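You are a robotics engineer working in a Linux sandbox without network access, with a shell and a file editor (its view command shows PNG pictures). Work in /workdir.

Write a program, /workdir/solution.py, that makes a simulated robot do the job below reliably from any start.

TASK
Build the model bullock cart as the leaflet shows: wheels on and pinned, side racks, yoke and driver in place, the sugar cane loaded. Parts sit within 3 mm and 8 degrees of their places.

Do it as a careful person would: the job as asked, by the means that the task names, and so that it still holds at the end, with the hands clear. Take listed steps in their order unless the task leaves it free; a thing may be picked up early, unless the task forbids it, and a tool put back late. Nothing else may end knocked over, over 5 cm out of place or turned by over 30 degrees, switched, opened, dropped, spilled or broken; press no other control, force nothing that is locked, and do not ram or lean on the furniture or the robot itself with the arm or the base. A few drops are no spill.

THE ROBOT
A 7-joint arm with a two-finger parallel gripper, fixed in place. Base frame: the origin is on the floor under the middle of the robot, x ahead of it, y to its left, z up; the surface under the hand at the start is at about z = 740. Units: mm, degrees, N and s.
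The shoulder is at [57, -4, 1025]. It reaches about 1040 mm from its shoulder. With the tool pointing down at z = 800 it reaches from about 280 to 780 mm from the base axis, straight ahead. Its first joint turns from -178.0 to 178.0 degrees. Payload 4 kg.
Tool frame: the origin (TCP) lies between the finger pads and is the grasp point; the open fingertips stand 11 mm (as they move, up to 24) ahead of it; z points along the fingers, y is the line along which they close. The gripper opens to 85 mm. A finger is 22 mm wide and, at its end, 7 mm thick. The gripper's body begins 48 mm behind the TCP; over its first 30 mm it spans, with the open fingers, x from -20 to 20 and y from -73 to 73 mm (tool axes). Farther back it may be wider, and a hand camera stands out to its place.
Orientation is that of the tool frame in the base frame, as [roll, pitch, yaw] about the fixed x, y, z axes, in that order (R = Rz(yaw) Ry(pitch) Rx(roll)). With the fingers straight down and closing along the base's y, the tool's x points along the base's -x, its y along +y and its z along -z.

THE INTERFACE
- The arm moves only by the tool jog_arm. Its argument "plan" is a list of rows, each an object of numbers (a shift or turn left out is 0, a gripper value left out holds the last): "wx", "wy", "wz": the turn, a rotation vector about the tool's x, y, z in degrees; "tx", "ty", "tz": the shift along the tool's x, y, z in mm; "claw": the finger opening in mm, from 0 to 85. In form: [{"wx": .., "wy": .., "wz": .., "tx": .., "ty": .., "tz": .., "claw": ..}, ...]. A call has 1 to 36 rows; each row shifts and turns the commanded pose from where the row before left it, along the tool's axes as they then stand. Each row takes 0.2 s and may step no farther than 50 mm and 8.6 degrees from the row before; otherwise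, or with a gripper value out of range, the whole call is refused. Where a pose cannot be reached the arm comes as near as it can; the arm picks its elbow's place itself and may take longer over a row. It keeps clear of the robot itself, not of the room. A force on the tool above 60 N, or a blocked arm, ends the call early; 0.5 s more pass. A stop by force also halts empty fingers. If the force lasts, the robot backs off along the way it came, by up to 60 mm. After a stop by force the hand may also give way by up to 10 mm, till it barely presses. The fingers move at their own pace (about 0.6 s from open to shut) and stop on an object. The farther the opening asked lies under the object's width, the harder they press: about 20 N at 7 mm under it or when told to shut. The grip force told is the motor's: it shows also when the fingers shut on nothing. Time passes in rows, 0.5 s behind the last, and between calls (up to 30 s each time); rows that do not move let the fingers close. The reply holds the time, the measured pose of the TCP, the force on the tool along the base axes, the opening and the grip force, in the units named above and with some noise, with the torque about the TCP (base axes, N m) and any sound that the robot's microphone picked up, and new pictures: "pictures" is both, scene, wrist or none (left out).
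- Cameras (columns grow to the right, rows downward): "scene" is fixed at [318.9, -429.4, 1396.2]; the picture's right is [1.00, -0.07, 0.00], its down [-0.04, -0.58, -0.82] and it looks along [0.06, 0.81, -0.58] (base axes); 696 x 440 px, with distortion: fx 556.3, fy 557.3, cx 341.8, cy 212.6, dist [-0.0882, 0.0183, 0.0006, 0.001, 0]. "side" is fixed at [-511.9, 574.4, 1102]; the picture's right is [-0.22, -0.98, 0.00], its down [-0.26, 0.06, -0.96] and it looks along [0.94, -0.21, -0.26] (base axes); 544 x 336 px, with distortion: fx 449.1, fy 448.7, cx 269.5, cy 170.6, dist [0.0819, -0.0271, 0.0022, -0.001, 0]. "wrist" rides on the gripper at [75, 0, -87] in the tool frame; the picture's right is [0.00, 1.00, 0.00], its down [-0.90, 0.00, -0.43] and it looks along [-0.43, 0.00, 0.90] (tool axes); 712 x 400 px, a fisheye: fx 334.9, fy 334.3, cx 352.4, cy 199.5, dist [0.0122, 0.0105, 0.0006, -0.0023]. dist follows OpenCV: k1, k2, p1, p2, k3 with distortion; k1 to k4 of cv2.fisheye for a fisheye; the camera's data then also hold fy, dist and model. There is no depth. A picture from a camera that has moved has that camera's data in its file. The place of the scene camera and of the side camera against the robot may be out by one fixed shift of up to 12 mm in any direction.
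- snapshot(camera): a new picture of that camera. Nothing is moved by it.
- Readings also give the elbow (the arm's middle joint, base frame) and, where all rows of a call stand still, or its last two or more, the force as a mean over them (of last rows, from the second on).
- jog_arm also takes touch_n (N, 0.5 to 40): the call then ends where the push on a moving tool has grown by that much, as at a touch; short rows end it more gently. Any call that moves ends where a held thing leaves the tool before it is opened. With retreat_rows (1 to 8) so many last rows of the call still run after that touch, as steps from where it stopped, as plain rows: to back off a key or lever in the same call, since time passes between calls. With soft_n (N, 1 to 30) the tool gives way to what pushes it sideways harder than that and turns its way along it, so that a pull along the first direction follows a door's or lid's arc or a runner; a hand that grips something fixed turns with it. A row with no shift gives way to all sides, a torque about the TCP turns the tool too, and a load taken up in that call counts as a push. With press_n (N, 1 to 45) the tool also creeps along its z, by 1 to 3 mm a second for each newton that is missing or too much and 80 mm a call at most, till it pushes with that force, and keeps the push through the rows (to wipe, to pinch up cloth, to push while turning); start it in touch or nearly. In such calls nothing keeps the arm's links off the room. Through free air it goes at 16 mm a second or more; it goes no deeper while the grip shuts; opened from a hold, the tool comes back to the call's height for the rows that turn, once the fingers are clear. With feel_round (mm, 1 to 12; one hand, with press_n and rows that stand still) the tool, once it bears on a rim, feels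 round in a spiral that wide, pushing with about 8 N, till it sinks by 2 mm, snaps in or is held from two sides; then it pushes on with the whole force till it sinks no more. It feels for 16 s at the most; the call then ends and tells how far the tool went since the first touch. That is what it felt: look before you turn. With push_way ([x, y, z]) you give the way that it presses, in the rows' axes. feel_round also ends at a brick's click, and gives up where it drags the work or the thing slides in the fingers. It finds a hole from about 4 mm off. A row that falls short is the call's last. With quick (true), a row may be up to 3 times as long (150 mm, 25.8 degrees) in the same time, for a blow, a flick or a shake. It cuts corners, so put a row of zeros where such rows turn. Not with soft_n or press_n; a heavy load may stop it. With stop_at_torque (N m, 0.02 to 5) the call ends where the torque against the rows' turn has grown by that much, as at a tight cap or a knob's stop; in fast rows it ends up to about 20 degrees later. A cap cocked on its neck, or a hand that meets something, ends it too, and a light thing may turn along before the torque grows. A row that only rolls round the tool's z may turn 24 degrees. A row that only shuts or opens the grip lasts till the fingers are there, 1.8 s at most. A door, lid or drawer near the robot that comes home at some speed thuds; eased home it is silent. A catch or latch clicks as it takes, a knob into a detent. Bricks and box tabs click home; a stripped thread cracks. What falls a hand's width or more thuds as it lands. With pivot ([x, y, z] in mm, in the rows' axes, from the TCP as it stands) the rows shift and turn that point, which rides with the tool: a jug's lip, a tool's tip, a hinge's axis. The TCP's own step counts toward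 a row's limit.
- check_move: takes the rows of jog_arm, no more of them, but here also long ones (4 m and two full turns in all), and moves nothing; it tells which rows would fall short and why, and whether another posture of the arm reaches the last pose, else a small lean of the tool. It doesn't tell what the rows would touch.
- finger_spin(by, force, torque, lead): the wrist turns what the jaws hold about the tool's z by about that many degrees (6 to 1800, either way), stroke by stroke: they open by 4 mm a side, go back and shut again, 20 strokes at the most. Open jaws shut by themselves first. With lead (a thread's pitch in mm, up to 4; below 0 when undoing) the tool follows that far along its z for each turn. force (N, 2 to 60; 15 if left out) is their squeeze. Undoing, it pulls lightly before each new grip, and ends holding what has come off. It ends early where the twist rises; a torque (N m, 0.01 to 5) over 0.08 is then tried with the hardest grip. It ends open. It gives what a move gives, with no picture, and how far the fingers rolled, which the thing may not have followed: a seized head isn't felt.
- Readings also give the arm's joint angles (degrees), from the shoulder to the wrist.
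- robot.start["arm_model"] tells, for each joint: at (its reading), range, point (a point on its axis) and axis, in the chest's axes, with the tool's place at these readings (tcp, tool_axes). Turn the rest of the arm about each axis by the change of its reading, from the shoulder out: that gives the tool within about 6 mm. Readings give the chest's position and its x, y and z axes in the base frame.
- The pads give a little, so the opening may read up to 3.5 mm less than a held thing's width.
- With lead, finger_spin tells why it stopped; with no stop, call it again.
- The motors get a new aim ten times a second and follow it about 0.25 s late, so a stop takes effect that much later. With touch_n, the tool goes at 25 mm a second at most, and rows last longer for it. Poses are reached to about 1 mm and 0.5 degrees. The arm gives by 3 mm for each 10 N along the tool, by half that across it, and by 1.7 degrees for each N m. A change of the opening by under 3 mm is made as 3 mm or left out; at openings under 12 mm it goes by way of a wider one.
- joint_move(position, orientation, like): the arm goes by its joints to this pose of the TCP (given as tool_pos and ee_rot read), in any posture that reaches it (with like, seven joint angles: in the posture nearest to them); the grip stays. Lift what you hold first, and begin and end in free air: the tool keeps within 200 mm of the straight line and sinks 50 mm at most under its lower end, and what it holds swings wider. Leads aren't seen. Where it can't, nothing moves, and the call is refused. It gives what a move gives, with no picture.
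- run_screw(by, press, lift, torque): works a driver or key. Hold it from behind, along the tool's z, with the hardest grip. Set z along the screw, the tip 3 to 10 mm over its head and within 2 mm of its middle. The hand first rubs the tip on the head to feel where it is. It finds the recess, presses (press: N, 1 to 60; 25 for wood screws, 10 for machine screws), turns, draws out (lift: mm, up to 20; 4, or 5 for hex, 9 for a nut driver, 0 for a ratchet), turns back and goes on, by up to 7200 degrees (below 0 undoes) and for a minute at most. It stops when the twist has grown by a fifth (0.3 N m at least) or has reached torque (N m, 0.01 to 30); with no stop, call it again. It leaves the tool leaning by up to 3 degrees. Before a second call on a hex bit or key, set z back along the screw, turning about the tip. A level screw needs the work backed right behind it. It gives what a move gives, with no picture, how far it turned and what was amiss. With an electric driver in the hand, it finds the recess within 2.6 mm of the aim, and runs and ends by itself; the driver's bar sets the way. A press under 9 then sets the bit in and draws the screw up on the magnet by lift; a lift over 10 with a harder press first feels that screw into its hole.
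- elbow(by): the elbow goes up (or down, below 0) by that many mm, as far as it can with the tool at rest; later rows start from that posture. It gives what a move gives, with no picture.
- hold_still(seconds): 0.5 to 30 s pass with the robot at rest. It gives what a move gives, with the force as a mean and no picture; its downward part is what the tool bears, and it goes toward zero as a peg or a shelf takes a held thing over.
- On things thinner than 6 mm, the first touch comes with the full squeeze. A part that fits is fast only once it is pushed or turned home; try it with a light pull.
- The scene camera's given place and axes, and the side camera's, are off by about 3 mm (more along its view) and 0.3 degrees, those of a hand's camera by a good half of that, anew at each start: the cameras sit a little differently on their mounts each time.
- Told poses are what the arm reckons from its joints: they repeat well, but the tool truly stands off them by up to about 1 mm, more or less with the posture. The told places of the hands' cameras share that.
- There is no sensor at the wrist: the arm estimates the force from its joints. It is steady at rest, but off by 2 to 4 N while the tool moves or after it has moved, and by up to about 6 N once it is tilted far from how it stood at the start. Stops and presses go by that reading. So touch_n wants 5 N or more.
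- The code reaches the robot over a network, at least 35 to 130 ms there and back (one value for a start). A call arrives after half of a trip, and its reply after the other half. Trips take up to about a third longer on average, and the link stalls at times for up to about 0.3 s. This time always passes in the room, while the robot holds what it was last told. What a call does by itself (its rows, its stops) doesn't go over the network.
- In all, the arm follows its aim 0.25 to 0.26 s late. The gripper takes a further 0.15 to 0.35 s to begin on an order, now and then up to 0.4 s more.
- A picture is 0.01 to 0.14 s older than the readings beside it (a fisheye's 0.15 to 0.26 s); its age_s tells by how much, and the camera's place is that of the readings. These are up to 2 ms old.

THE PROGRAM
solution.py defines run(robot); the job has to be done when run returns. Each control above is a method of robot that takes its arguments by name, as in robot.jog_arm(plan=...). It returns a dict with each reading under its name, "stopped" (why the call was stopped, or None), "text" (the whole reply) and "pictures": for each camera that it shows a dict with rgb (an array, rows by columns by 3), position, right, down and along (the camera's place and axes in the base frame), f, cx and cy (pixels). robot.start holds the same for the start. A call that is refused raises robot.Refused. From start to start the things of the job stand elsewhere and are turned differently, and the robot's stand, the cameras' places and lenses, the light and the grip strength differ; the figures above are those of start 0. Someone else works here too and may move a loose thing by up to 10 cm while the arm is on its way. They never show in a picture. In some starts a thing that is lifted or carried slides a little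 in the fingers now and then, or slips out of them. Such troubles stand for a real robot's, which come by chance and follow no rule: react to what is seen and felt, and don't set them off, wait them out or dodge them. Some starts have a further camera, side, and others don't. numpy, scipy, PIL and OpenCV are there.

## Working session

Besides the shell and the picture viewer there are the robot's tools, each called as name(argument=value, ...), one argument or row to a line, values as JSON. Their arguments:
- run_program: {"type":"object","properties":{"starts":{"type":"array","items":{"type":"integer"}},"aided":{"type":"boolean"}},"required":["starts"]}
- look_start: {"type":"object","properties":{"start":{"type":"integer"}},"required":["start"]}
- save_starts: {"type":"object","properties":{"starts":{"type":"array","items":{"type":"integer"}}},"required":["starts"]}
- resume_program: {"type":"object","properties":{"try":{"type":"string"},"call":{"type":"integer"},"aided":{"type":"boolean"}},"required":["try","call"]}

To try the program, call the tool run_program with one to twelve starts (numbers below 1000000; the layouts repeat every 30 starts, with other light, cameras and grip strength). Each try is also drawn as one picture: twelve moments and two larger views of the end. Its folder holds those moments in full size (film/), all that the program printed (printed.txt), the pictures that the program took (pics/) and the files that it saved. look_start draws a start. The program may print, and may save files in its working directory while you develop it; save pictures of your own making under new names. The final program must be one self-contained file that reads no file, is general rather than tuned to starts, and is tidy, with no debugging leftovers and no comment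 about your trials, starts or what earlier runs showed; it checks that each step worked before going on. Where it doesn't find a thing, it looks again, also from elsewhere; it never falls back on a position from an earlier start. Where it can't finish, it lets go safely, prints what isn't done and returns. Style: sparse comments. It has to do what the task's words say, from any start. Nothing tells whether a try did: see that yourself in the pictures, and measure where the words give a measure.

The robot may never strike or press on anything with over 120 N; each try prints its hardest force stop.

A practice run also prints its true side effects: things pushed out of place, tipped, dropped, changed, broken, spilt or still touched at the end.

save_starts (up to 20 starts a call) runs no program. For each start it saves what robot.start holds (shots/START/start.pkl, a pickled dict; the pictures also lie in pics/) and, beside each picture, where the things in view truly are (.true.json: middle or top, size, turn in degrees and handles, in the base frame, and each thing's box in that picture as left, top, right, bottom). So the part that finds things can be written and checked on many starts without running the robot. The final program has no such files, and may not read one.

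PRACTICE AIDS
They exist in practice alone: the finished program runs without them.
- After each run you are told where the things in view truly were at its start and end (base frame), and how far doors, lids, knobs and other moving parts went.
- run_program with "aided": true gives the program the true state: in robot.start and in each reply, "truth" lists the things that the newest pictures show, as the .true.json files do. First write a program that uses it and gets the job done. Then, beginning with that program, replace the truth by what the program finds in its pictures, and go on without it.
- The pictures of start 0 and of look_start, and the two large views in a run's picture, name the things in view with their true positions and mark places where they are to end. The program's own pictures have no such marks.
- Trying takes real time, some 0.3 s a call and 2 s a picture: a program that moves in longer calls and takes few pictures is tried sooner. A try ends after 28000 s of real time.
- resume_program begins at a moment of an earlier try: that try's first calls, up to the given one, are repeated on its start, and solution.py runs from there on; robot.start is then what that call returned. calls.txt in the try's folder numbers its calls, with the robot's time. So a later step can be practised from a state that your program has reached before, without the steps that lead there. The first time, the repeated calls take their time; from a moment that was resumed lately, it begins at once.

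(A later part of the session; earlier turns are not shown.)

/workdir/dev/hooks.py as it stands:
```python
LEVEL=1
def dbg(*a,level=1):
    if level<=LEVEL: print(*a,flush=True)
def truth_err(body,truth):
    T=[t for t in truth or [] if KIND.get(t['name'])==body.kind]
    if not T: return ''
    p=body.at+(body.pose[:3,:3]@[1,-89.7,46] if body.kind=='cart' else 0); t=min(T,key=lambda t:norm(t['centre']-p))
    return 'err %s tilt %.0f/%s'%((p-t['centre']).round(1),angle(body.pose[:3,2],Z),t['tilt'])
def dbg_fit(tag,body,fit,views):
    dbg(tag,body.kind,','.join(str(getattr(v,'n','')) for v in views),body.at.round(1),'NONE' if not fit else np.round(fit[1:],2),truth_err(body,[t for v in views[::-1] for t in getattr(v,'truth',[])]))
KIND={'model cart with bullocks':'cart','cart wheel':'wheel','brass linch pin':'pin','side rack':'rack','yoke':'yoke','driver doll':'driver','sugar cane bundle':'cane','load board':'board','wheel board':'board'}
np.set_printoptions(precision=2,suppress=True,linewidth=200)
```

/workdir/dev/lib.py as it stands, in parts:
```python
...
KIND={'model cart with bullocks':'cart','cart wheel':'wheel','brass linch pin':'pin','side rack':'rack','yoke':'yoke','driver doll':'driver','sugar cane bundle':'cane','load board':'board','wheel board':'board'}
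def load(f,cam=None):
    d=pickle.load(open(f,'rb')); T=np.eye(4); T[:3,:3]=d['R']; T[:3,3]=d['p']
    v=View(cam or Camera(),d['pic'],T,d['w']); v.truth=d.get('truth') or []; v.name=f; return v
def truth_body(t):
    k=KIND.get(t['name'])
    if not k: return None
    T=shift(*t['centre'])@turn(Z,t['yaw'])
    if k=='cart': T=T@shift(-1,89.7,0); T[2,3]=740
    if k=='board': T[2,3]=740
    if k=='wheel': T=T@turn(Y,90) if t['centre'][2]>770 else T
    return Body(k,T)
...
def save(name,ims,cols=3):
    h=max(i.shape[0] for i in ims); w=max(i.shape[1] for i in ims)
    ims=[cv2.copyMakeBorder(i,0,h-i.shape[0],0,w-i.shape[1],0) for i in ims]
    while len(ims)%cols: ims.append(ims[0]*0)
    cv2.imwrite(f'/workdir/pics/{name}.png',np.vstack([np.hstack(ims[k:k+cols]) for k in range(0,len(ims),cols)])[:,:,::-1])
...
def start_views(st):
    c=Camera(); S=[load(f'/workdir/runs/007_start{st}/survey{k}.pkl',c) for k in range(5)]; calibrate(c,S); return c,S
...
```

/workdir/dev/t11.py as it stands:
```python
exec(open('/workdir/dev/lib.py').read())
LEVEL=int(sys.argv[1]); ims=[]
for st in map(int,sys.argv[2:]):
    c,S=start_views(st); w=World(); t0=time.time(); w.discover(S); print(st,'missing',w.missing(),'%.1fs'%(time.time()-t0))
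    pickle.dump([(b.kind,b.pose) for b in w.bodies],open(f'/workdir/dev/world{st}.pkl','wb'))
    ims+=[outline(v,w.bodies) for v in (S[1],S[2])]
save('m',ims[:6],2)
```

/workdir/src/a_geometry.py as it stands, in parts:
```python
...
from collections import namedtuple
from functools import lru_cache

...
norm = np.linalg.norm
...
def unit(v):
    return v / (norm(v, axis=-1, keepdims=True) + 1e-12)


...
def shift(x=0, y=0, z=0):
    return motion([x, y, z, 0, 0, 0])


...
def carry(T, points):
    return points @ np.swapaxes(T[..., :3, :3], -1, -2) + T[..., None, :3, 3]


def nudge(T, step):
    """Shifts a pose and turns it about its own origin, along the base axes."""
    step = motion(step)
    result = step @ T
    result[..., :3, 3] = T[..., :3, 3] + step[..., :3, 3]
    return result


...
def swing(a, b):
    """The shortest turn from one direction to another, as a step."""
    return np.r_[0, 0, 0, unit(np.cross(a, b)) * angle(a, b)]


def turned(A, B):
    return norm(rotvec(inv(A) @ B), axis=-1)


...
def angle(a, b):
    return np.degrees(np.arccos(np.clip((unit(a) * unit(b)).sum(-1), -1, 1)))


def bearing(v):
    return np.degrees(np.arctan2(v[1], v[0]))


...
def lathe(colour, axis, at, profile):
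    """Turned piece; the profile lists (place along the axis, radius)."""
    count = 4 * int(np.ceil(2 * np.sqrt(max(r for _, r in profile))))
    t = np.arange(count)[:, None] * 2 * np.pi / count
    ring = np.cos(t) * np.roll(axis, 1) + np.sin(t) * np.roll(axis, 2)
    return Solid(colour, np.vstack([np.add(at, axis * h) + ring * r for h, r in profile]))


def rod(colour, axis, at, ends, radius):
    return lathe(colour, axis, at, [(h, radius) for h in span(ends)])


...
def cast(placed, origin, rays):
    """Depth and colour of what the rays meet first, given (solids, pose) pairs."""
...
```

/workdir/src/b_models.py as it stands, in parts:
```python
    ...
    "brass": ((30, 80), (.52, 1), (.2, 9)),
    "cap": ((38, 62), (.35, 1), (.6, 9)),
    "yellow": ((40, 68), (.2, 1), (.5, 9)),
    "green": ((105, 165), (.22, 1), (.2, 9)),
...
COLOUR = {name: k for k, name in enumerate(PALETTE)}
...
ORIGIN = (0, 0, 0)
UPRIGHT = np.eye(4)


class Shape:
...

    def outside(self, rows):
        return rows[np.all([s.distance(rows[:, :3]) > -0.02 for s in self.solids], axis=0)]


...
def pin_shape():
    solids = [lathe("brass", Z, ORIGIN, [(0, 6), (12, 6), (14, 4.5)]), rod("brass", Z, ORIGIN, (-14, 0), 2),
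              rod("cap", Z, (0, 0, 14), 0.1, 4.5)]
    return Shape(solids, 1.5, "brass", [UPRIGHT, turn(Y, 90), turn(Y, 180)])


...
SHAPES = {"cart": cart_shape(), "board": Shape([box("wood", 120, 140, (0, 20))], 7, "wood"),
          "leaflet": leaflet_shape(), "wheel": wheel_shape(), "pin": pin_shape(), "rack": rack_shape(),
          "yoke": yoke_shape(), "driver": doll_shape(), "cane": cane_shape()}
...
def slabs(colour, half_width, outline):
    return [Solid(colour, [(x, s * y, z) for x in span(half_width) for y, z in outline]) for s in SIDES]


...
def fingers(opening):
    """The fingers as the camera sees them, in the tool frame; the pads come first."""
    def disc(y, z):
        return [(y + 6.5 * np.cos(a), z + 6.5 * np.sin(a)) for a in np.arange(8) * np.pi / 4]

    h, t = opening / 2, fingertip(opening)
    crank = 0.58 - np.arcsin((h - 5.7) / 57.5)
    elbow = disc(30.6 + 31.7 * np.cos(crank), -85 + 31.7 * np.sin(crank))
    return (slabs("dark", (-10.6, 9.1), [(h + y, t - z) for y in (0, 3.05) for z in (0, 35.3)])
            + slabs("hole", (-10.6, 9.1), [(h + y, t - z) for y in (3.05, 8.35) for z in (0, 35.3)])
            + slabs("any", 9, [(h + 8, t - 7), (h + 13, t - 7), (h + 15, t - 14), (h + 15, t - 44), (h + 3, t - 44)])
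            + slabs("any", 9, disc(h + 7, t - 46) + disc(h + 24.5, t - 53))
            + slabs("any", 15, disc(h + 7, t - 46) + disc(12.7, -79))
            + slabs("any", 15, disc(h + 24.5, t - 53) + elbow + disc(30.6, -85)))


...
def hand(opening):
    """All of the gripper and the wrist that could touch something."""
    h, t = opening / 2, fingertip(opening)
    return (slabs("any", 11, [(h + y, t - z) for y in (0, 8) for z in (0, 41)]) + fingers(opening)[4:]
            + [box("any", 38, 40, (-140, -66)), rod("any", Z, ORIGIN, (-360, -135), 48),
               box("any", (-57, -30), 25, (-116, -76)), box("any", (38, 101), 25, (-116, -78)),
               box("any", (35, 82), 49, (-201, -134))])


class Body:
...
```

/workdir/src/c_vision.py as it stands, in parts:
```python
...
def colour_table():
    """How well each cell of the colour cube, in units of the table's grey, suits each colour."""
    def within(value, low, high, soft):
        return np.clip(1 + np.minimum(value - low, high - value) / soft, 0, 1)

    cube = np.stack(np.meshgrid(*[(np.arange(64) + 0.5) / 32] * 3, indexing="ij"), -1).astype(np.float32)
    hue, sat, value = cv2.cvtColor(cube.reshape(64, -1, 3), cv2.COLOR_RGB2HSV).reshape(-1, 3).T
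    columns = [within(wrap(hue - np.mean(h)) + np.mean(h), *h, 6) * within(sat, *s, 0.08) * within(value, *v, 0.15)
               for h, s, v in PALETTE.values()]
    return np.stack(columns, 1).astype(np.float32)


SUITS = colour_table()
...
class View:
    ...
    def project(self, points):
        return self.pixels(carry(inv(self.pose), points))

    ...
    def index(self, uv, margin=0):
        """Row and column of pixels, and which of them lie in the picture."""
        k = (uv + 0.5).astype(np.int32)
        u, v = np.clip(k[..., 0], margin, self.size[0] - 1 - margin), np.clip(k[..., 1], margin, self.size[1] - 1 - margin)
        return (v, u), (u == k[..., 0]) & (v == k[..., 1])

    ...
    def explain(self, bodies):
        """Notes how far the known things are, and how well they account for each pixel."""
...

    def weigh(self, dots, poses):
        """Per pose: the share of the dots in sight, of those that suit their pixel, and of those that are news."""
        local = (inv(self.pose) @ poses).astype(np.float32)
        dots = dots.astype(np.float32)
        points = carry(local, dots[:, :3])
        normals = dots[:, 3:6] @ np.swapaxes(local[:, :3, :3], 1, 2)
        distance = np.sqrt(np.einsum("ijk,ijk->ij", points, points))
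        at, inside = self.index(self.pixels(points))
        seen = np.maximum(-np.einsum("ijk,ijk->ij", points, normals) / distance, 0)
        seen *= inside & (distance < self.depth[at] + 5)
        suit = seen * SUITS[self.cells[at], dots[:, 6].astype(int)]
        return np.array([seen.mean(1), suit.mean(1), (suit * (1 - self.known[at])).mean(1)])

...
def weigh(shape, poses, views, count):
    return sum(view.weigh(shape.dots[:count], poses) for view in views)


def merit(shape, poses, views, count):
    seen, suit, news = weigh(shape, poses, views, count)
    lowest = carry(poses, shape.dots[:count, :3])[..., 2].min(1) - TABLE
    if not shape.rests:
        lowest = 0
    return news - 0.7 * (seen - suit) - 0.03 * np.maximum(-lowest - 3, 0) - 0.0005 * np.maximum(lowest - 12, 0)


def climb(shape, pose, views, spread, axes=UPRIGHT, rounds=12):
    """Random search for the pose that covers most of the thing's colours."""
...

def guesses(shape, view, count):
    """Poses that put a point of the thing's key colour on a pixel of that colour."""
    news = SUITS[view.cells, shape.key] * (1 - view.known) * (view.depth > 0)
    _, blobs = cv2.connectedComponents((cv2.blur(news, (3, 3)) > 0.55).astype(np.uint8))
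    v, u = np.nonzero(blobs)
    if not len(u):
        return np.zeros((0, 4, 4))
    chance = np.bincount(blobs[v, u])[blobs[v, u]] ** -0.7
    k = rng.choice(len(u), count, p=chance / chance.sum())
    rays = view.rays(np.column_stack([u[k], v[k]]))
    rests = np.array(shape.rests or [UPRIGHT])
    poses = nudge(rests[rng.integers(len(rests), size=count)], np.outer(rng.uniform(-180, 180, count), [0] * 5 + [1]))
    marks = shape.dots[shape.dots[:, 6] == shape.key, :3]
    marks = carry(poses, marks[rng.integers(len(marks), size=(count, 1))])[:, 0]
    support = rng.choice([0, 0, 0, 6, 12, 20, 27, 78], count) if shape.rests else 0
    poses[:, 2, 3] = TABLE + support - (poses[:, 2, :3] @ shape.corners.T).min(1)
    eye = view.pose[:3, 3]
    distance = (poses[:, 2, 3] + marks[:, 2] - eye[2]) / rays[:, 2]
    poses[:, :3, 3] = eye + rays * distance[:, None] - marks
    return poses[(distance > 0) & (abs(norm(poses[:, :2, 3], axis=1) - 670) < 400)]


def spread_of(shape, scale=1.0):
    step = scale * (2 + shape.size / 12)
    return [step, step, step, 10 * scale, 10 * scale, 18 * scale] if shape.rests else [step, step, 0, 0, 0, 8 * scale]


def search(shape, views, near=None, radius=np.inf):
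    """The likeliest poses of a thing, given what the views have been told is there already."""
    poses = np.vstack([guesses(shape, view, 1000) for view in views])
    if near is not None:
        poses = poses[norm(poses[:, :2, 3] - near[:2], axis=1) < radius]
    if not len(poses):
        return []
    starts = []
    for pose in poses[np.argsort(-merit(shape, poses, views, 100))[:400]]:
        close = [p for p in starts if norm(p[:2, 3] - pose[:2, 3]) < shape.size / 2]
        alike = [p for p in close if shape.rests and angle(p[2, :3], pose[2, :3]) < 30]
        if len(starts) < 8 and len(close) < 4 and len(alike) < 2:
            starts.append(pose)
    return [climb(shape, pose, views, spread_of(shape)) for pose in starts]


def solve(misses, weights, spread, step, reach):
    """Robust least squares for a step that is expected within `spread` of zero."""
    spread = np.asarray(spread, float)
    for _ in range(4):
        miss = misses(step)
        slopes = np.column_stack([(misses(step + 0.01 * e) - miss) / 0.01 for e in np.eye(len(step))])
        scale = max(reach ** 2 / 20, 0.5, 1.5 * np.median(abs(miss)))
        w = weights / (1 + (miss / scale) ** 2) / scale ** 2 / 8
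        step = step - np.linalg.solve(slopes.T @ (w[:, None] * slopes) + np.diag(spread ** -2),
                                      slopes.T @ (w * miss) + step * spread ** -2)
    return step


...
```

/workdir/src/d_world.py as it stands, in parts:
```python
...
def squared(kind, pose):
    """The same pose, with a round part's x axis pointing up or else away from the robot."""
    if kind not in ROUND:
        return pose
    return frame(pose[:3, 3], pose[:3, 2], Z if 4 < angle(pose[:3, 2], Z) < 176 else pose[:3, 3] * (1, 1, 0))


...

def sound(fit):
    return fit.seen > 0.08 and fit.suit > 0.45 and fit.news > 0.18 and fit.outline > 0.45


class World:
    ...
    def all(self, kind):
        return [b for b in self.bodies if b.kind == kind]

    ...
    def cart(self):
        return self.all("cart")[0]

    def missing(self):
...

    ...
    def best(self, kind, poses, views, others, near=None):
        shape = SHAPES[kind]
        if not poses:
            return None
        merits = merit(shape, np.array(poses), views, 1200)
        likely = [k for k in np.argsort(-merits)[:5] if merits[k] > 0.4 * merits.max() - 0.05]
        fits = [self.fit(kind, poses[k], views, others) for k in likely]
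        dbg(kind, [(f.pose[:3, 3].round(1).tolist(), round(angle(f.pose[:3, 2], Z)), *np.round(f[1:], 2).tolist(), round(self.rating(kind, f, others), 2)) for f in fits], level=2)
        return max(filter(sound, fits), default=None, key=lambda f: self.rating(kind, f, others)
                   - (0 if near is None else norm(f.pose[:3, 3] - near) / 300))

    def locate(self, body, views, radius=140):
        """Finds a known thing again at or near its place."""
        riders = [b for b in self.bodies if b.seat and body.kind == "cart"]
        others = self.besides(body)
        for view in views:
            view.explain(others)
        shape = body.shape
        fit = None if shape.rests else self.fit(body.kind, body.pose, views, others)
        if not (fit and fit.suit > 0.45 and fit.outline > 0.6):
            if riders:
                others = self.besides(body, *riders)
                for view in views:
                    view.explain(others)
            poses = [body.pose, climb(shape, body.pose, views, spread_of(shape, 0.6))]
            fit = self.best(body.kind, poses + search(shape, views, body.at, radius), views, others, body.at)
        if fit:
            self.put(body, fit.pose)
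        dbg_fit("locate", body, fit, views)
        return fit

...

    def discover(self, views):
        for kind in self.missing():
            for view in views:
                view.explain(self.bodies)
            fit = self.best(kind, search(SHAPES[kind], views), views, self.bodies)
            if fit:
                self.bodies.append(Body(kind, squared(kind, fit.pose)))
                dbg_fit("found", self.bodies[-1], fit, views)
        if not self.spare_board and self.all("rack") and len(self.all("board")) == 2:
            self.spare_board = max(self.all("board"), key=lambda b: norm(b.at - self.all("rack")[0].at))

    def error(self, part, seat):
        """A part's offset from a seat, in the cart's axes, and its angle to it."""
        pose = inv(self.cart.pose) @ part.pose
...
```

```bash
cd /workdir; python - <<'E'
p='src/c_vision.py'; s=open(p).read()
a=s.index('def guesses('); b=s.index('def spread_of(')
s=s[:a]+'''def guesses(shape, view, near, radius, heading, count=1000):
    """Poses that put a point of the thing's key colour on a pixel of that colour; half are set square to `heading`."""
    news = cv2.blur(SUITS[view.cells, shape.key] * (1 - view.known) * (view.depth > 0), (3, 3))
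    _, blobs = cv2.connectedComponents((news > 0.4).astype(np.uint8))
    v, u = np.nonzero(blobs)
    eye, rays = view.pose[:3, 3], view.rays(np.column_stack([u, v]))
    ground = eye + rays * (TABLE + 20 - eye[2]) / np.minimum(rays[:, 2:], -0.05)
    chance = np.bincount(blobs[v, u])[blobs[v, u]] ** -0.7 * news[v, u] ** 2
    chance = chance * (norm(ground[:, :2] - near[:2], axis=1) < radius + shape.size / 2 + 40)
    if not chance.any():
        return np.zeros((0, 4, 4))
    rays = rays[rng.choice(len(u), count, p=chance / chance.sum())]
    rests = np.array(shape.rests or [UPRIGHT])
    yaws = np.where(rng.random(count) < 0.5, rng.normal(heading, 10, count), rng.uniform(-180, 180, count))
    poses = nudge(rests[rng.integers(len(rests), size=count)], np.outer(yaws, [0] * 5 + [1]))
    marks = shape.dots[shape.dots[:, 6] == shape.key, :3]
    marks = carry(poses, marks[rng.integers(len(marks), size=(count, 1))])[:, 0]
    support = rng.choice([0, 0, 0, 6, 12, 20, 27, 78], count) if shape.rests else 0
    poses[:, 2, 3] = TABLE + support - (poses[:, 2, :3] @ shape.corners.T).min(1)
    distance = (poses[:, 2, 3] + marks[:, 2] - eye[2]) / rays[:, 2]
    poses[:, :3, 3] = eye + rays * distance[:, None] - marks
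    return poses[(distance > 0) & (norm(poses[:, :2, 3] - near[:2], axis=1) < radius)]


'''+s[b:]
a=s.index('def search('); b=s.index('def solve(')
s=s[:a]+'''def search(shape, views, near, radius, heading):
    """The likeliest poses of a thing, given what the views have been told is there already."""
    def ranked(poses):
        return poses[np.argsort(-merit(shape, poses, views, 100))[:300]]

    poses = np.vstack([guesses(shape, view, near, radius, heading) for view in views])
    if not len(poses):
        return []
    poses = ranked(poses)
    tries = np.repeat(poses[None], 9, 0)
    tries[1:] = nudge(tries[1:].reshape(-1, 4, 4),
                      rng.normal(size=(8 * len(poses), 6)) * spread_of(shape, 0.5)).reshape(8, -1, 4, 4)
    picks = merit(shape, tries.reshape(-1, 4, 4), views, 100).reshape(9, -1).argmax(0)
    starts = []
    for pose in ranked(tries[picks, np.arange(len(poses))]):
        close = [p for p in starts if norm(p[:2, 3] - pose[:2, 3]) < shape.size / 2]
        alike = [p for p in close if not shape.rests or angle(p[2, :3], pose[2, :3]) < 30]
        if len(starts) < 8 and len(close) < 4 and len(alike) < 2:
            starts.append(pose)
    return [climb(shape, pose, views, spread_of(shape, 0.7)) for pose in starts]


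'''+s[b:]
s=s.replace('step = scale * (2 + shape.size / 12)','step = scale * min(2 + shape.size / 12, 20)')
open(p,'w').write(s)
p='src/d_world.py'; s=open(p).read()
s=s.replace('''def sound(fit):''','''def stood_up(kind, pose):
    pose = max((pose @ t for t in TURNS.get(kind, [UPRIGHT])), key=lambda p: p[2, 2])
    return nudge(pose, swing(pose[:3, 2], Z))


def sound(fit):''')
s=s.replace('''        likely = [k for k in np.argsort(-merits)[:5] if merits[k] > 0.4 * merits.max() - 0.05]
        fits = [self.fit(kind, poses[k], views, others) for k in likely]
''','''        likely = [poses[k] for k in np.argsort(-merits)[:5] if merits[k] > 0.4 * merits.max() - 0.05]
        fits = [self.fit(kind, pose, views, others) for pose in likely]
        for fit in fits[:2]:
            if kind in ("yoke", "rack") and turned(fit.pose, stood_up(kind, fit.pose)) > 4:
                fits.append(self.fit(kind, stood_up(kind, fit.pose), views, others))
''')
s=s.replace('''search(shape, views, body.at, radius), views''','''search(shape, views, body.at, radius, bearing(body.pose[:3, 0])),
                            views''')
s=s.replace('''    def discover(self, views):
        for kind in self.missing():
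            for view in views:
                view.explain(self.bodies)
            fit = self.best(kind, search(SHAPES[kind], views), views, self.bodies)
            if fit:
                self.bodies.append(Body(kind, squared(kind, fit.pose)))
                dbg_fit("found", self.bodies[-1], fit, views)
''','''    def discover(self, views):
        for kind in self.missing():
            for view in views:
                view.explain(self.bodies)
            near = self.cart.at if self.all("cart") else views[len(views) // 2].tool[:3, 3]
            for _ in range(3):
                poses = search(SHAPES[kind], views, near, 400 if kind == "leaflet" else 700, bearing(near) - 90)
                fit = self.best(kind, poses, views, self.bodies)
                if fit:
                    self.bodies.append(Body(kind, squared(kind, fit.pose)))
                    dbg_fit("found", self.bodies[-1], fit, views)
                    break
''')
open(p,'w').write(s)
E
export OMP_NUM_THREADS=1 OPENBLAS_NUM_THREADS=1; (python dev/t11.py 1 21 4 6 2 > /tmp/a.txt 2>&1 & python dev/t11.py 1 10 12 28 > /tmp/b.txt 2>&1; wait); cat /tmp/a.txt /tmp/b.txt | grep -v 'board\|cart\|cane\|wheel' | sed 's/found //; s/,,,,//' | cut -c1-150
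```

```text
leaflet  [629.6 460.  738.8] [1.24 0.85 0.82 0.59] 
rack  [684.6 212.5 772.6] [0.52 0.83 0.81 0.99] err [-1.4  2.5 -0.4] tilt 1/0
rack  [730.9 174.7 772.5] [0.6  0.73 0.72 0.89] err [-1.1  2.7 -0.5] tilt 0/0
yoke  [636.3  77.3 776.2] [0.8  0.9  0.64 0.96] err [-1.7  3.3  2.2] tilt 4/0
driver  [611.  -29.3 769.9] [0.51 0.66 0.5  0.94] err [-1.   3.7 -0.1] tilt 1/0
pin  [210.1 488.4 762. ] [0.34 0.85 0.82 0.82] err [-1.9  0.4  2. ] tilt 0/0
pin  [209.5 339.4 756.8] [0.58 0.55 0.55 0.92] err [-1.5  1.4  2.8] tilt 0/0
21 missing [] 16.9s
leaflet  [664.1 554.3 738.9] [1.34 0.87 0.84 0.61] 
rack  [658.9 304.6 772.3] [0.56 0.82 0.82 0.98] err [ 0.9 -0.4 -0.7] tilt 1/0
rack  [691.6 254.6 772.9] [0.85 0.75 0.75 0.99] err [ 0.6 -0.4 -0.1] tilt 0/0
yoke  [573.  188.8 774.8] [0.8  0.92 0.6  0.91] err [-0.  -0.2  0.8] tilt 0/0
driver  [799.8 422.6 753.8] [0.27 0.85 0.5  0.95] err [-0.2 -1.4  2.8] tilt 90/90
pin  [179.5 568.4 760.8] [0.34 0.97 0.95 0.95] err [-0.5 -0.6  0.8] tilt 0/0
pin  [145.9 448.5 745.8] [0.6  0.54 0.54 0.56] err [-5.1 -1.5 -0.2] tilt 0/90
4 missing [] 16.3s
leaflet  [611.8 606.  739.5] [1.37 0.84 0.8  0.58] 
rack  [698.7 260.8 770.5] [0.84 0.77 0.77 0.93] err [ 0.7  0.8 -2.5] tilt 1/0
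rack  [646.5 290.9 770.3] [0.73 0.76 0.76 0.95] err [ 0.5  0.9 -2.7] tilt 1/0
yoke  [621.7 150.2 776.7] [0.68 0.87 0.5  0.85] err [-0.3  2.2  2.7] tilt 3/0
driver  [508.9  94.3 750.3] [0.7  0.75 0.34 0.86] err [-0.1  2.3 -0.7] tilt 91/90
pin  [172.1 595.7 762.2] [0.34 0.95 0.93 0.87] err [-1.9 -0.3  2.2] tilt 0/0
pin  [ 78.6 544.4 747.5] [0.35 0.62 0.62 0.58] err [-6.4 -3.6  1.5] tilt 0/90
6 missing [] 16.4s
leaflet  [545.9 597.8 738.9] [1.34 0.85 0.78 0.6 ] 
rack  [605.7 308.4 772.9] [0.88 0.74 0.74 0.91] err [-0.3  0.4 -0.1] tilt 0/0
rack  [639.7 258.9 772.7] [0.9  0.73 0.73 0.88] err [-0.3  0.9 -0.3] tilt 0/0
yoke  [522.4 191.2 773.9] [0.8  0.92 0.61 0.9 ] err [-0.6  1.2 -0.1] tilt 2/0
driver  [453.2 322.2 769.1] [0.77 0.63 0.46 0.88] err [-0.8  1.2 -0.9] tilt 1/0
pin  [105.  594.8 761.9] [0.34 0.96 0.93 0.96] err [-1.   0.8  1.9] tilt 0/0
pin  [247.4 454.4 752.9] [0.59 0.46 0.46 0.77] err [-1.6  1.4 -1.1] tilt 0/0
2 missing [] 15.3s
leaflet  [475.2 525.3 740.4] [1.2  0.82 0.77 0.58] 
rack  [536.  285.6 771.9] [0.92 0.72 0.72 0.98] err [-0.  -0.4 -1.1] tilt 0/0
rack  [486.  318.7 771.9] [0.9  0.74 0.74 0.92] err [ 0.  -0.3 -1.1] tilt 0/0
yoke  [452.5 178.8 773.2] [0.81 0.86 0.51 0.89] err [-0.5 -0.2 -0.8] tilt 2/0
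driver  [334.4 169.6 767.7] [0.48 0.75 0.56 0.87] err [-1.6 -0.4 -2.3] tilt 1/0
pin  [ 35.7 589.  759.6] [0.33 0.97 0.93 0.93] err [-1.3  0.  -0.4] tilt 0/0
pin  [352.  294.2 751.3] [0.79 0.52 0.43 0.79] err [-1.   0.2 -2.7] tilt 0/0
10 missing [] 15.6s
leaflet  [609.2 611.6 737.9] [1.4  0.86 0.83 0.6 ] 
rack  [647.4 316.3 772.3] [0.58 0.8  0.8  0.99] err [-0.6  0.3 -0.7] tilt 2/0
rack  [687.9 272.3 772.1] [0.81 0.77 0.77 0.98] err [-0.1  0.3 -0.9] tilt 1/0
yoke  [581.6 188.2 774.6] [0.8  0.93 0.72 0.91] err [-0.4  0.2  0.6] tilt 6/0
pin  [151.3 570.8 760.9] [0.34 0.97 0.93 0.91] err [-2.7 -0.2  0.9] tilt 0/0
pin  [447.  654.5 764.7] [0.22 0.63 0.41 0.58] err [-4.  -6.5 10.7] tilt 149/0
12 missing ['driver'] 16.7s
leaflet  [642.2 539.2 740. ] [1.23 0.88 0.84 0.6 ] 
rack  [699.2 255.2 771.3] [0.48 0.89 0.87 0.95] err [ 1.2  0.2 -1.7] tilt 2/0
rack  [733.4 206.  770.9] [0.72 0.79 0.78 0.96] err [ 0.4  0.  -2.1] tilt 1/0
yoke  [617.  136.2 772.9] [0.82 0.9  0.59 0.8 ] err [-0.  -0.8 -1.1] tilt 11/0
driver  [776.7  41.7 769.2] [0.22 0.62 0.58 0.93] err [ 5.7  0.7 -0.8] tilt 13/0
pin  [215.6 568.9 761.2] [0.34 0.92 0.89 0.83] err [-1.4 -0.1  1.2] tilt 0/0
pin  [318.9 401.5 753.4] [0.59 0.52 0.52 0.71] err [-2.1 -0.5 -0.6] tilt 0/0
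28 missing [] 15.7s
```

```bash
cd /workdir; cat > dev/t13.py <<'E'
exec(open('/workdir/dev/lib.py').read())
ims=[]
for st,kind in ((12,'driver'),(12,'pin'),(4,'pin'),(2,'pin')):
    c,S=start_views(st); 
    W=[Body(k,p) for k,p in pickle.load(open(f'/workdir/dev/world{st}.pkl','rb'))]
    T=[t for v in S for t in v.truth if KIND.get(t['name'])==kind and t['centre'][2]!=760][0]; b=truth_body(T)
    for v in S:
        v.explain([w for w in W if w.kind!=kind])
        uv=v.project(b.at[None])[0]; M=np.array([[4,0,100-4*uv[0]],[0,4,100-4*uv[1]]],float)
        a=cv2.warpAffine(v.rgb.astype(np.uint8),M,(200,200),flags=cv2.INTER_CUBIC)
        n=SUITS[v.cells,b.shape.key]; g=np.dstack([n,n*(1-v.known),SUITS[v.cells,COLOUR['white']]])
        ims.append(np.hstack([a,cv2.warpAffine((g*255).astype(np.uint8),M,(200,200),flags=cv2.INTER_NEAREST)]))
        print(st,kind,v.weigh(b.shape.dots,b.pose[None])[:,0])
save('m',ims,5)
E
python dev/t13.py | head -10
```

```text
12 driver [0.01 0.   0.  ]
12 driver [0.2  0.09 0.08]
12 driver [0.24 0.16 0.14]
12 driver [0.13 0.   0.  ]
12 driver [0. 0. 0.]
12 pin [0. 0. 0.]
12 pin [0. 0. 0.]
12 pin [0.22 0.09 0.09]
12 pin [0.17 0.07 0.01]
12 pin [0.01 0.   0.  ]
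```

View /workdir/pics/m.png

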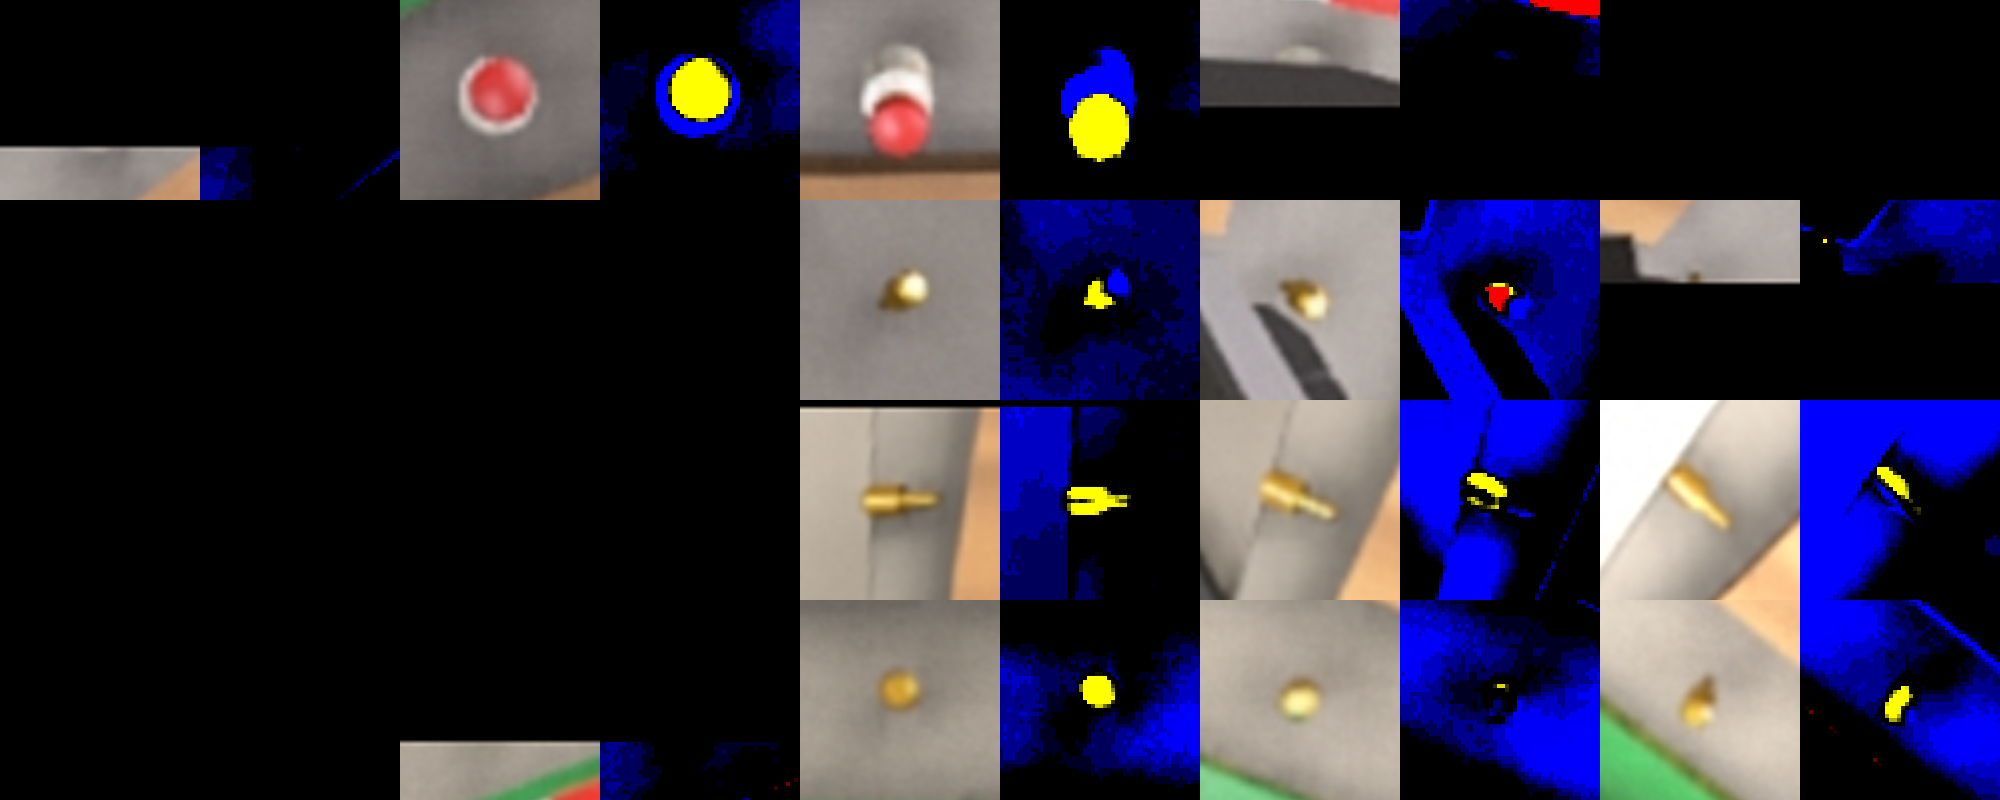

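```bash
cd /workdir; python - <<'E'
p='src/b_models.py'; s=open(p).read()
s=s.replace('''    "cap": ((38, 62), (.35, 1), (.6, 9)),
''','''    "glint": ((39, 70), (.22, 1), (.8, 9)),
''')
s=s.replace('''    solids = [lathe("brass", Z, ORIGIN, [(0, 6), (12, 6), (14, 4.5)]), rod("brass", Z, ORIGIN, (-14, 0), 2),
              rod("cap", Z, (0, 0, 14), 0.1, 4.5)]''','''    solids = [lathe("brass", Z, ORIGIN, [(0, 6), (12, 6), (14, 4.5)]), rod("brass", Z, ORIGIN, (-14, 0), 2)]''')
s=s.replace('''UPRIGHT = np.eye(4)
''','''UPRIGHT = np.eye(4)
OUTLOOKS = unit(np.array([p for p in np.ndindex(5, 5, 5) if 0 in p or 4 in p]) - 2.0)
''')
s=s.replace('''    def outside(self, rows):''','''    @cached_property
    def exposed(self):
        """For each outlook, which dots the thing itself leaves in sight."""
        sights = [(eye, self.dots[:, :3] - eye) for eye in OUTLOOKS * 300]
        return np.array([cast([(self.solids, UPRIGHT)], eye, unit(to))[0] > norm(to, axis=1) - 4 for eye, to in sights])

    def outside(self, rows):''')
open(p,'w').write(s)
p='src/a_geometry.py'; s=open(p).read()
s=s.replace('from functools import lru_cache','from functools import cached_property, lru_cache')
open(p,'w').write(s)
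p='src/c_vision.py'; s=open(p).read()
s=s.replace('''    return np.stack(columns, 1).astype(np.float32)''','''    columns[COLOUR["brass"]] = np.maximum(columns[COLOUR["brass"]], columns[COLOUR["glint"]])
    return np.stack(columns, 1).astype(np.float32)''')
s=s.replace('''    def weigh(self, dots, poses):''','''    def weigh(self, shape, poses, count):''')
s=s.replace('''        dots = dots.astype(np.float32)
''','''        dots = shape.dots[:count].astype(np.float32)
        outlook = (np.einsum("ij,ijk->ik", -local[:, :3, 3], local[:, :3, :3]) @ OUTLOOKS.T).argmax(1)
''')
s=s.replace('''seen *= inside & (distance < self.depth[at] + 5)''','''seen *= inside & (distance < self.depth[at] + 5) & shape.exposed[outlook, :count]''')
s=s.replace('view.weigh(shape.dots[:count], poses)','view.weigh(shape, poses, count)')
open(p,'w').write(s)
E
export OMP_NUM_THREADS=1 OPENBLAS_NUM_THREADS=1; (python dev/t11.py 1 21 4 6 2 > /tmp/a.txt 2>&1 & python dev/t11.py 1 10 12 28 > /tmp/b.txt 2>&1; wait); cat /tmp/a.txt /tmp/b.txt | grep -v 'board\|rack\|cane\|wheel\|leaf\|yoke' | sed 's/found //; s/,,,,//' | cut -c1-150
cat > dev/t14.py <<'E'
exec(open('/workdir/dev/lib.py').read())
c,S=start_views(12); v=S[3]; im=v.rgb.astype(np.uint8).copy()
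m=(~v.free).astype(np.uint8); e=m-cv2.erode(m,np.ones((3,3),np.uint8)); im[e>0]=(0,255,255)
save('m',[cv2.resize(im[220:],None,fx=2,fy=2)],1)
E
python dev/t14.py
```

```text
cart  [586.  365.3 740.5] [1.26 0.92 0.91 0.83] err [-0.7  1.1  0.9] tilt 0/0
driver  [611.  -29.4 769.5] [0.27 0.83 0.67 0.94] err [-1.   3.6 -0.5] tilt 1/0
pin  [209.5 339.4 756.6] [0.51 0.81 0.79 0.98] err [-1.5  1.4  2.6] tilt 0/0
pin  [210.1 488.3 773.9] [0.3  0.99 0.96 0.94] err [-1.9  0.3 13.9] tilt 180/0
21 missing [] 19.5s
cart  [530.7 476.5 740.1] [1.21 0.93 0.92 0.88] err [ 1.6 -0.2  0.3] tilt 0/0
driver  [799.7 422.5 753.9] [0.26 0.86 0.51 0.95] err [-0.3 -1.5  2.9] tilt 89/90
pin  [179.4 568.3 772.2] [0.31 0.99 0.97 1.  ] err [-0.6 -0.7 12.2] tilt 180/0
pin  [150.6 450.3 745.9] [0.74 0.94 0.93 0.82] err [-0.4  0.3 -0.1] tilt 90/90
4 missing [] 18.2s
cart  [518.5 467.7 740.8] [1.25 0.92 0.91 0.82] err [-0.6  0.8  0.8] tilt 0/0
driver  [508.9  94.3 750.3] [0.71 0.77 0.33 0.86] err [-0.1  2.3 -0.7] tilt 91/90
pin  [ 83.9 548.5 748.5] [0.49 0.94 0.93 0.93] err [-1.1  0.5  2.5] tilt 90/90
pin  [172.2 595.8 773.7] [0.31 0.98 0.96 0.92] err [-1.8 -0.2 13.7] tilt 180/0
6 missing [] 18.6s
cart  [459.2 489.4 739.3] [1.35 0.93 0.92 0.88] err [ 0.4  1.3 -0.9] tilt 0/0
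driver  [453.2 322.2 769.1] [0.47 0.77 0.57 0.88] err [-0.8  1.2 -0.9] tilt 1/0
pin  [104.9 594.6 773.9] [0.3  0.99 0.96 1.  ] err [-1.1  0.6 13.9] tilt 180/0
pin  [247.3 454.  753.2] [0.48 0.88 0.86 0.74] err [-1.7  1.  -0.8] tilt 0/0
2 missing [] 17.5s
cart  [387.9 488.2 739.3] [1.4  0.92 0.91 0.88] err [ 0.3  0.  -0.7] tilt 0/0
driver  [334.4 169.5 767.7] [0.33 0.82 0.65 0.86] err [-1.6 -0.5 -2.3] tilt 1/0
pin  [ 35.7 589.  771.2] [0.3  0.99 0.98 1.  ] err [-1.3 -0.  11.2] tilt 180/0
pin  [352.3 293.9 752.3] [0.71 0.77 0.64 0.8 ] err [-0.7 -0.1 -1.7] tilt 0/0
10 missing [] 18.3s
cart  [527.6 497.3 739.5] [1.18 0.91 0.9  0.85] err [ 0.2  0.4 -0.2] tilt 0/0
driver  [516.6 291.7 769.6] [0.36 0.52 0.47 0.85] err [-1.4  0.7 -0.4] tilt 0/0
pin  [151.4 570.8 772. ] [0.3  0.99 0.96 0.96] err [-2.6 -0.2 12. ] tilt 180/0
pin  [449.  661.3 753.9] [0.38 0.65 0.46 0.91] err [-2.   0.3 -0.1] tilt 0/0
12 missing [] 17.1s
cart  [568.4 411.8 739.3] [1.25 0.93 0.92 0.84] err [ 0.9  0.1 -0.6] tilt 0/0
driver  [771.8  40.8 768.7] [0.16 0.73 0.63 0.94] err [ 0.8 -0.2 -1.3] tilt 1/0
pin  [319.  401.7 752.9] [0.48 0.86 0.85 0.8 ] err [-2.  -0.3 -1.1] tilt 0/0
pin  [215.5 568.8 774.2] [0.3  0.97 0.94 0.91] err [-1.5 -0.2 14.2] tilt 180/0
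28 missing [] 17.3s
```

View /workdir/pics/m.png

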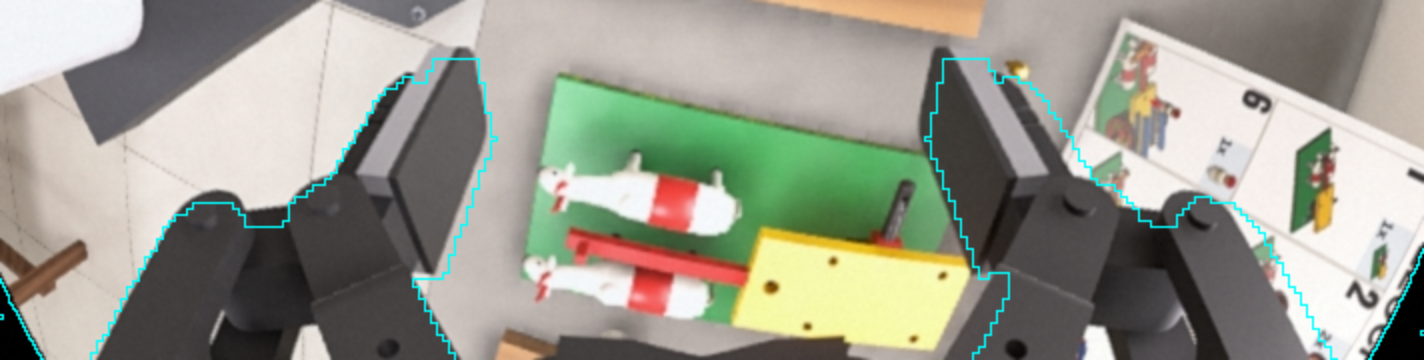

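```bash
cd /workdir; python - <<'E'
p='src/b_models.py'; s=open(p).read()
s=s.replace('''            + slabs("any", 15, disc(h + 24.5, t - 53) + elbow + disc(30.6, -85)))''','''            + slabs("any", 15, disc(h + 24.5, t - 53) + elbow + disc(30.6, -85)) + [box("any", 38, 40, (-140, -63))])''')
s=s.replace('''+ [box("any", 38, 40, (-140, -66)), rod("any", Z, ORIGIN, (-360, -135), 48),
               box("any", (-57, -30), 25, (-116, -76)), box("any", (38, 101), 25, (-116, -78)),
               box("any", (35, 82), 49, (-201, -134))])''','''+ [rod("any", Z, ORIGIN, (-360, -135), 48), box("any", (-57, -30), 25, (-116, -76)),
               box("any", (38, 101), 25, (-116, -78)), box("any", (35, 82), 49, (-201, -134))])''')
open(p,'w').write(s)
p='src/d_world.py'; s=open(p).read()
s=s.replace('''    return nudge(pose, swing(pose[:3, 2], Z))
''','''    middle = shift(*SHAPES[kind].dots[:, :3].mean(0))
    return nudge(pose @ middle, swing(pose[:3, 2] + 1e-6 * X, Z)) @ inv(middle)
''')
s=s.replace('''        for fit in fits[:2]:
            if kind in ("yoke", "rack") and turned''','''        for fit in fits[:3]:
            if kind in ("yoke", "rack", "pin") and turned''')
open(p,'w').write(s)
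E
export OMP_NUM_THREADS=1 OPENBLAS_NUM_THREADS=1; (python dev/t11.py 2 21 4 > /tmp/a.txt 2>&1 & python dev/t11.py 2 10 12 > /tmp/b.txt 2>&1; wait); cat /tmp/a.txt /tmp/b.txt | grep  'pin\|miss' | sed 's/found //; s/,,,,//' | cut -c1-450
```

```text
pin [([209.4, 339.3, 767.7], 180, 0.52, 0.83, 0.82, 0.78, 0.91), ([209.3, 339.3, 767.5], 180, 0.52, 0.83, 0.81, 0.79, 0.92), ([209.5, 339.4, 756.6], 0, 0.51, 0.8, 0.78, 0.98, 1.67), ([209.6, 339.4, 756.5], 0, 0.51, 0.79, 0.78, 0.98, 1.67), ([210.0, 488.3, 773.7], 180, 0.3, 0.99, 0.97, 0.92, 1.6), ([209.5, 339.4, 756.7], 0, 0.51, 0.8, 0.79, 0.98, 1.68), ([209.5, 339.4, 756.7], 0, 0.51, 0.8, 0.79, 0.98, 1.68), ([209.5, 339.4, 756.3], 0, 0.52, 0.8, 
pin  [209.5 339.4 756.7] [0.51 0.8  0.79 0.98] err [-1.5  1.4  2.7] tilt 0/0
pin [([209.9, 488.3, 773.3], 180, 0.3, 0.99, 0.96, 0.91, 1.6), ([210.1, 488.3, 773.9], 180, 0.3, 0.99, 0.96, 0.9, 1.58), ([210.0, 488.3, 762.0], 0, 0.25, 0.98, 0.95, 0.89, 1.72), ([207.3, 492.1, 754.8], 90, 0.41, 0.68, 0.63, 0.0, 0.29), ([210.2, 488.4, 762.8], 0, 0.28, 0.98, 0.95, 0.86, 1.76), ([210.0, 488.3, 762.4], 0, 0.28, 0.98, 0.95, 0.88, 1.79), ([210.0, 488.3, 761.8], 0, 0.28, 0.99, 0.96, 0.9, 1.82)]
pin  [210.  488.3 761.8] [0.28 0.99 0.96 0.9 ] err [-2.   0.3  1.8] tilt 0/0
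21 missing [] 21.1s
pin [([150.6, 450.3, 745.9], 90, 0.74, 0.94, 0.93, 0.81, 1.62), ([150.7, 450.3, 746.0], 90, 0.74, 0.94, 0.93, 0.81, 1.62), ([144.6, 446.6, 752.1], 180, 0.55, 0.86, 0.85, 0.48, 0.99), ([144.7, 447.0, 752.6], 180, 0.55, 0.86, 0.85, 0.5, 1.0), ([179.5, 568.3, 772.2], 180, 0.31, 0.99, 0.96, 1.0, 1.69), ([145.5, 447.9, 742.2], 0, 0.49, 0.85, 0.83, 0.55, 1.33), ([145.5, 447.9, 742.3], 0, 0.49, 0.85, 0.83, 0.56, 1.34), ([145.2, 447.7, 743.5], 0, 0.49, 0
pin  [179.5 568.3 772.2] [0.31 0.99 0.96 1.  ] err [-0.5 -0.7 12.2] tilt 180/0
pin [([150.6, 450.3, 745.9], 90, 0.74, 0.94, 0.93, 0.81, 1.62), ([150.6, 450.3, 745.9], 90, 0.74, 0.94, 0.93, 0.81, 1.63), ([144.9, 447.0, 752.2], 180, 0.55, 0.87, 0.86, 0.53, 1.05), ([144.9, 447.4, 753.0], 180, 0.52, 0.87, 0.85, 0.5, 1.01), ([145.5, 447.8, 742.3], 0, 0.49, 0.85, 0.84, 0.55, 1.33), ([145.5, 447.9, 742.3], 0, 0.49, 0.85, 0.83, 0.54, 1.31), ([145.2, 447.7, 743.7], 0, 0.49, 0.84, 0.82, 0.54, 1.3)]
pin  [150.6 450.3 745.9] [0.74 0.94 0.93 0.81] err [-0.4  0.3 -0.1] tilt 90/90
4 missing [] 19.1s
pin [([352.3, 293.9, 752.3], 0, 0.71, 0.76, 0.63, 0.79, 1.32), ([352.0, 294.1, 761.6], 180, 0.75, 0.74, 0.62, 0.68, 0.75), ([352.4, 293.9, 752.4], 0, 0.71, 0.76, 0.63, 0.8, 1.33), ([352.0, 294.0, 761.5], 180, 0.73, 0.74, 0.62, 0.67, 0.75), ([35.7, 589.0, 771.4], 180, 0.3, 0.99, 0.98, 1.0, 1.69), ([352.3, 293.8, 751.9], 0, 0.7, 0.76, 0.62, 0.79, 1.31), ([352.3, 293.9, 752.2], 0, 0.71, 0.76, 0.63, 0.79, 1.32), ([352.3, 293.8, 751.9], 0, 0.7, 0.76, 
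pin  [ 35.7 589.  771.4] [0.3  0.99 0.98 1.  ] err [-1.3 -0.  11.4] tilt 180/0
pin [([351.8, 294.0, 761.2], 180, 0.75, 0.75, 0.61, 0.69, 0.78), ([351.8, 294.1, 761.6], 180, 0.75, 0.75, 0.63, 0.7, 0.79), ([352.6, 294.0, 752.6], 0, 0.68, 0.77, 0.63, 0.8, 1.34), ([352.3, 293.9, 752.3], 0, 0.67, 0.77, 0.63, 0.79, 1.33), ([352.3, 293.8, 752.2], 0, 0.71, 0.76, 0.62, 0.78, 1.3), ([352.3, 293.8, 752.2], 0, 0.71, 0.76, 0.63, 0.78, 1.31), ([352.3, 293.8, 751.9], 0, 0.7, 0.76, 0.62, 0.78, 1.31)]
pin  [352.6 294.  752.6] [0.68 0.77 0.63 0.8 ] err [-0.4 -0.  -1.4] tilt 0/0
10 missing [] 18.7s
pin [([151.4, 570.8, 772.0], 180, 0.3, 0.99, 0.97, 0.95, 1.64), ([151.4, 570.8, 772.0], 180, 0.3, 0.99, 0.97, 0.96, 1.66), ([158.2, 572.1, 753.2], 90, 0.37, 0.75, 0.71, 0.0, 0.43), ([147.6, 567.4, 752.9], 90, 0.33, 0.79, 0.74, 0.0, 0.47), ([149.2, 575.7, 753.5], 90, 0.4, 0.69, 0.64, 0.0, 0.31), ([151.3, 570.7, 761.1], 0, 0.28, 0.98, 0.94, 0.97, 1.87), ([151.3, 570.7, 761.1], 0, 0.28, 0.98, 0.94, 0.97, 1.87), ([151.5, 570.8, 758.3], 0, 0.28, 0.99,
pin  [151.5 570.8 758.3] [0.28 0.99 0.97 1.  ] err [-2.5 -0.2 -1.7] tilt 0/0
pin [([449.5, 662.2, 760.3], 180, 0.38, 0.67, 0.48, 0.62, 0.51), ([451.1, 663.1, 757.6], 180, 0.39, 0.66, 0.47, 0.6, 0.56), ([449.3, 661.6, 753.2], 0, 0.36, 0.7, 0.5, 0.89, 1.21), ([449.3, 661.6, 753.2], 0, 0.36, 0.7, 0.48, 0.89, 1.19), ([445.5, 647.5, 786.4], 180, 0.21, 0.63, 0.61, 0.54, -0.04), ([449.3, 661.6, 753.2], 0, 0.36, 0.71, 0.48, 0.92, 1.24), ([449.6, 662.0, 752.2], 0, 0.36, 0.71, 0.49, 0.92, 1.25), ([449.3, 661.6, 753.2], 0, 0.36, 0.7
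pin  [449.6 662.  752.2] [0.36 0.71 0.49 0.92] err [-1.4  1.  -1.8] tilt 0/0
12 missing [] 18.5s
```

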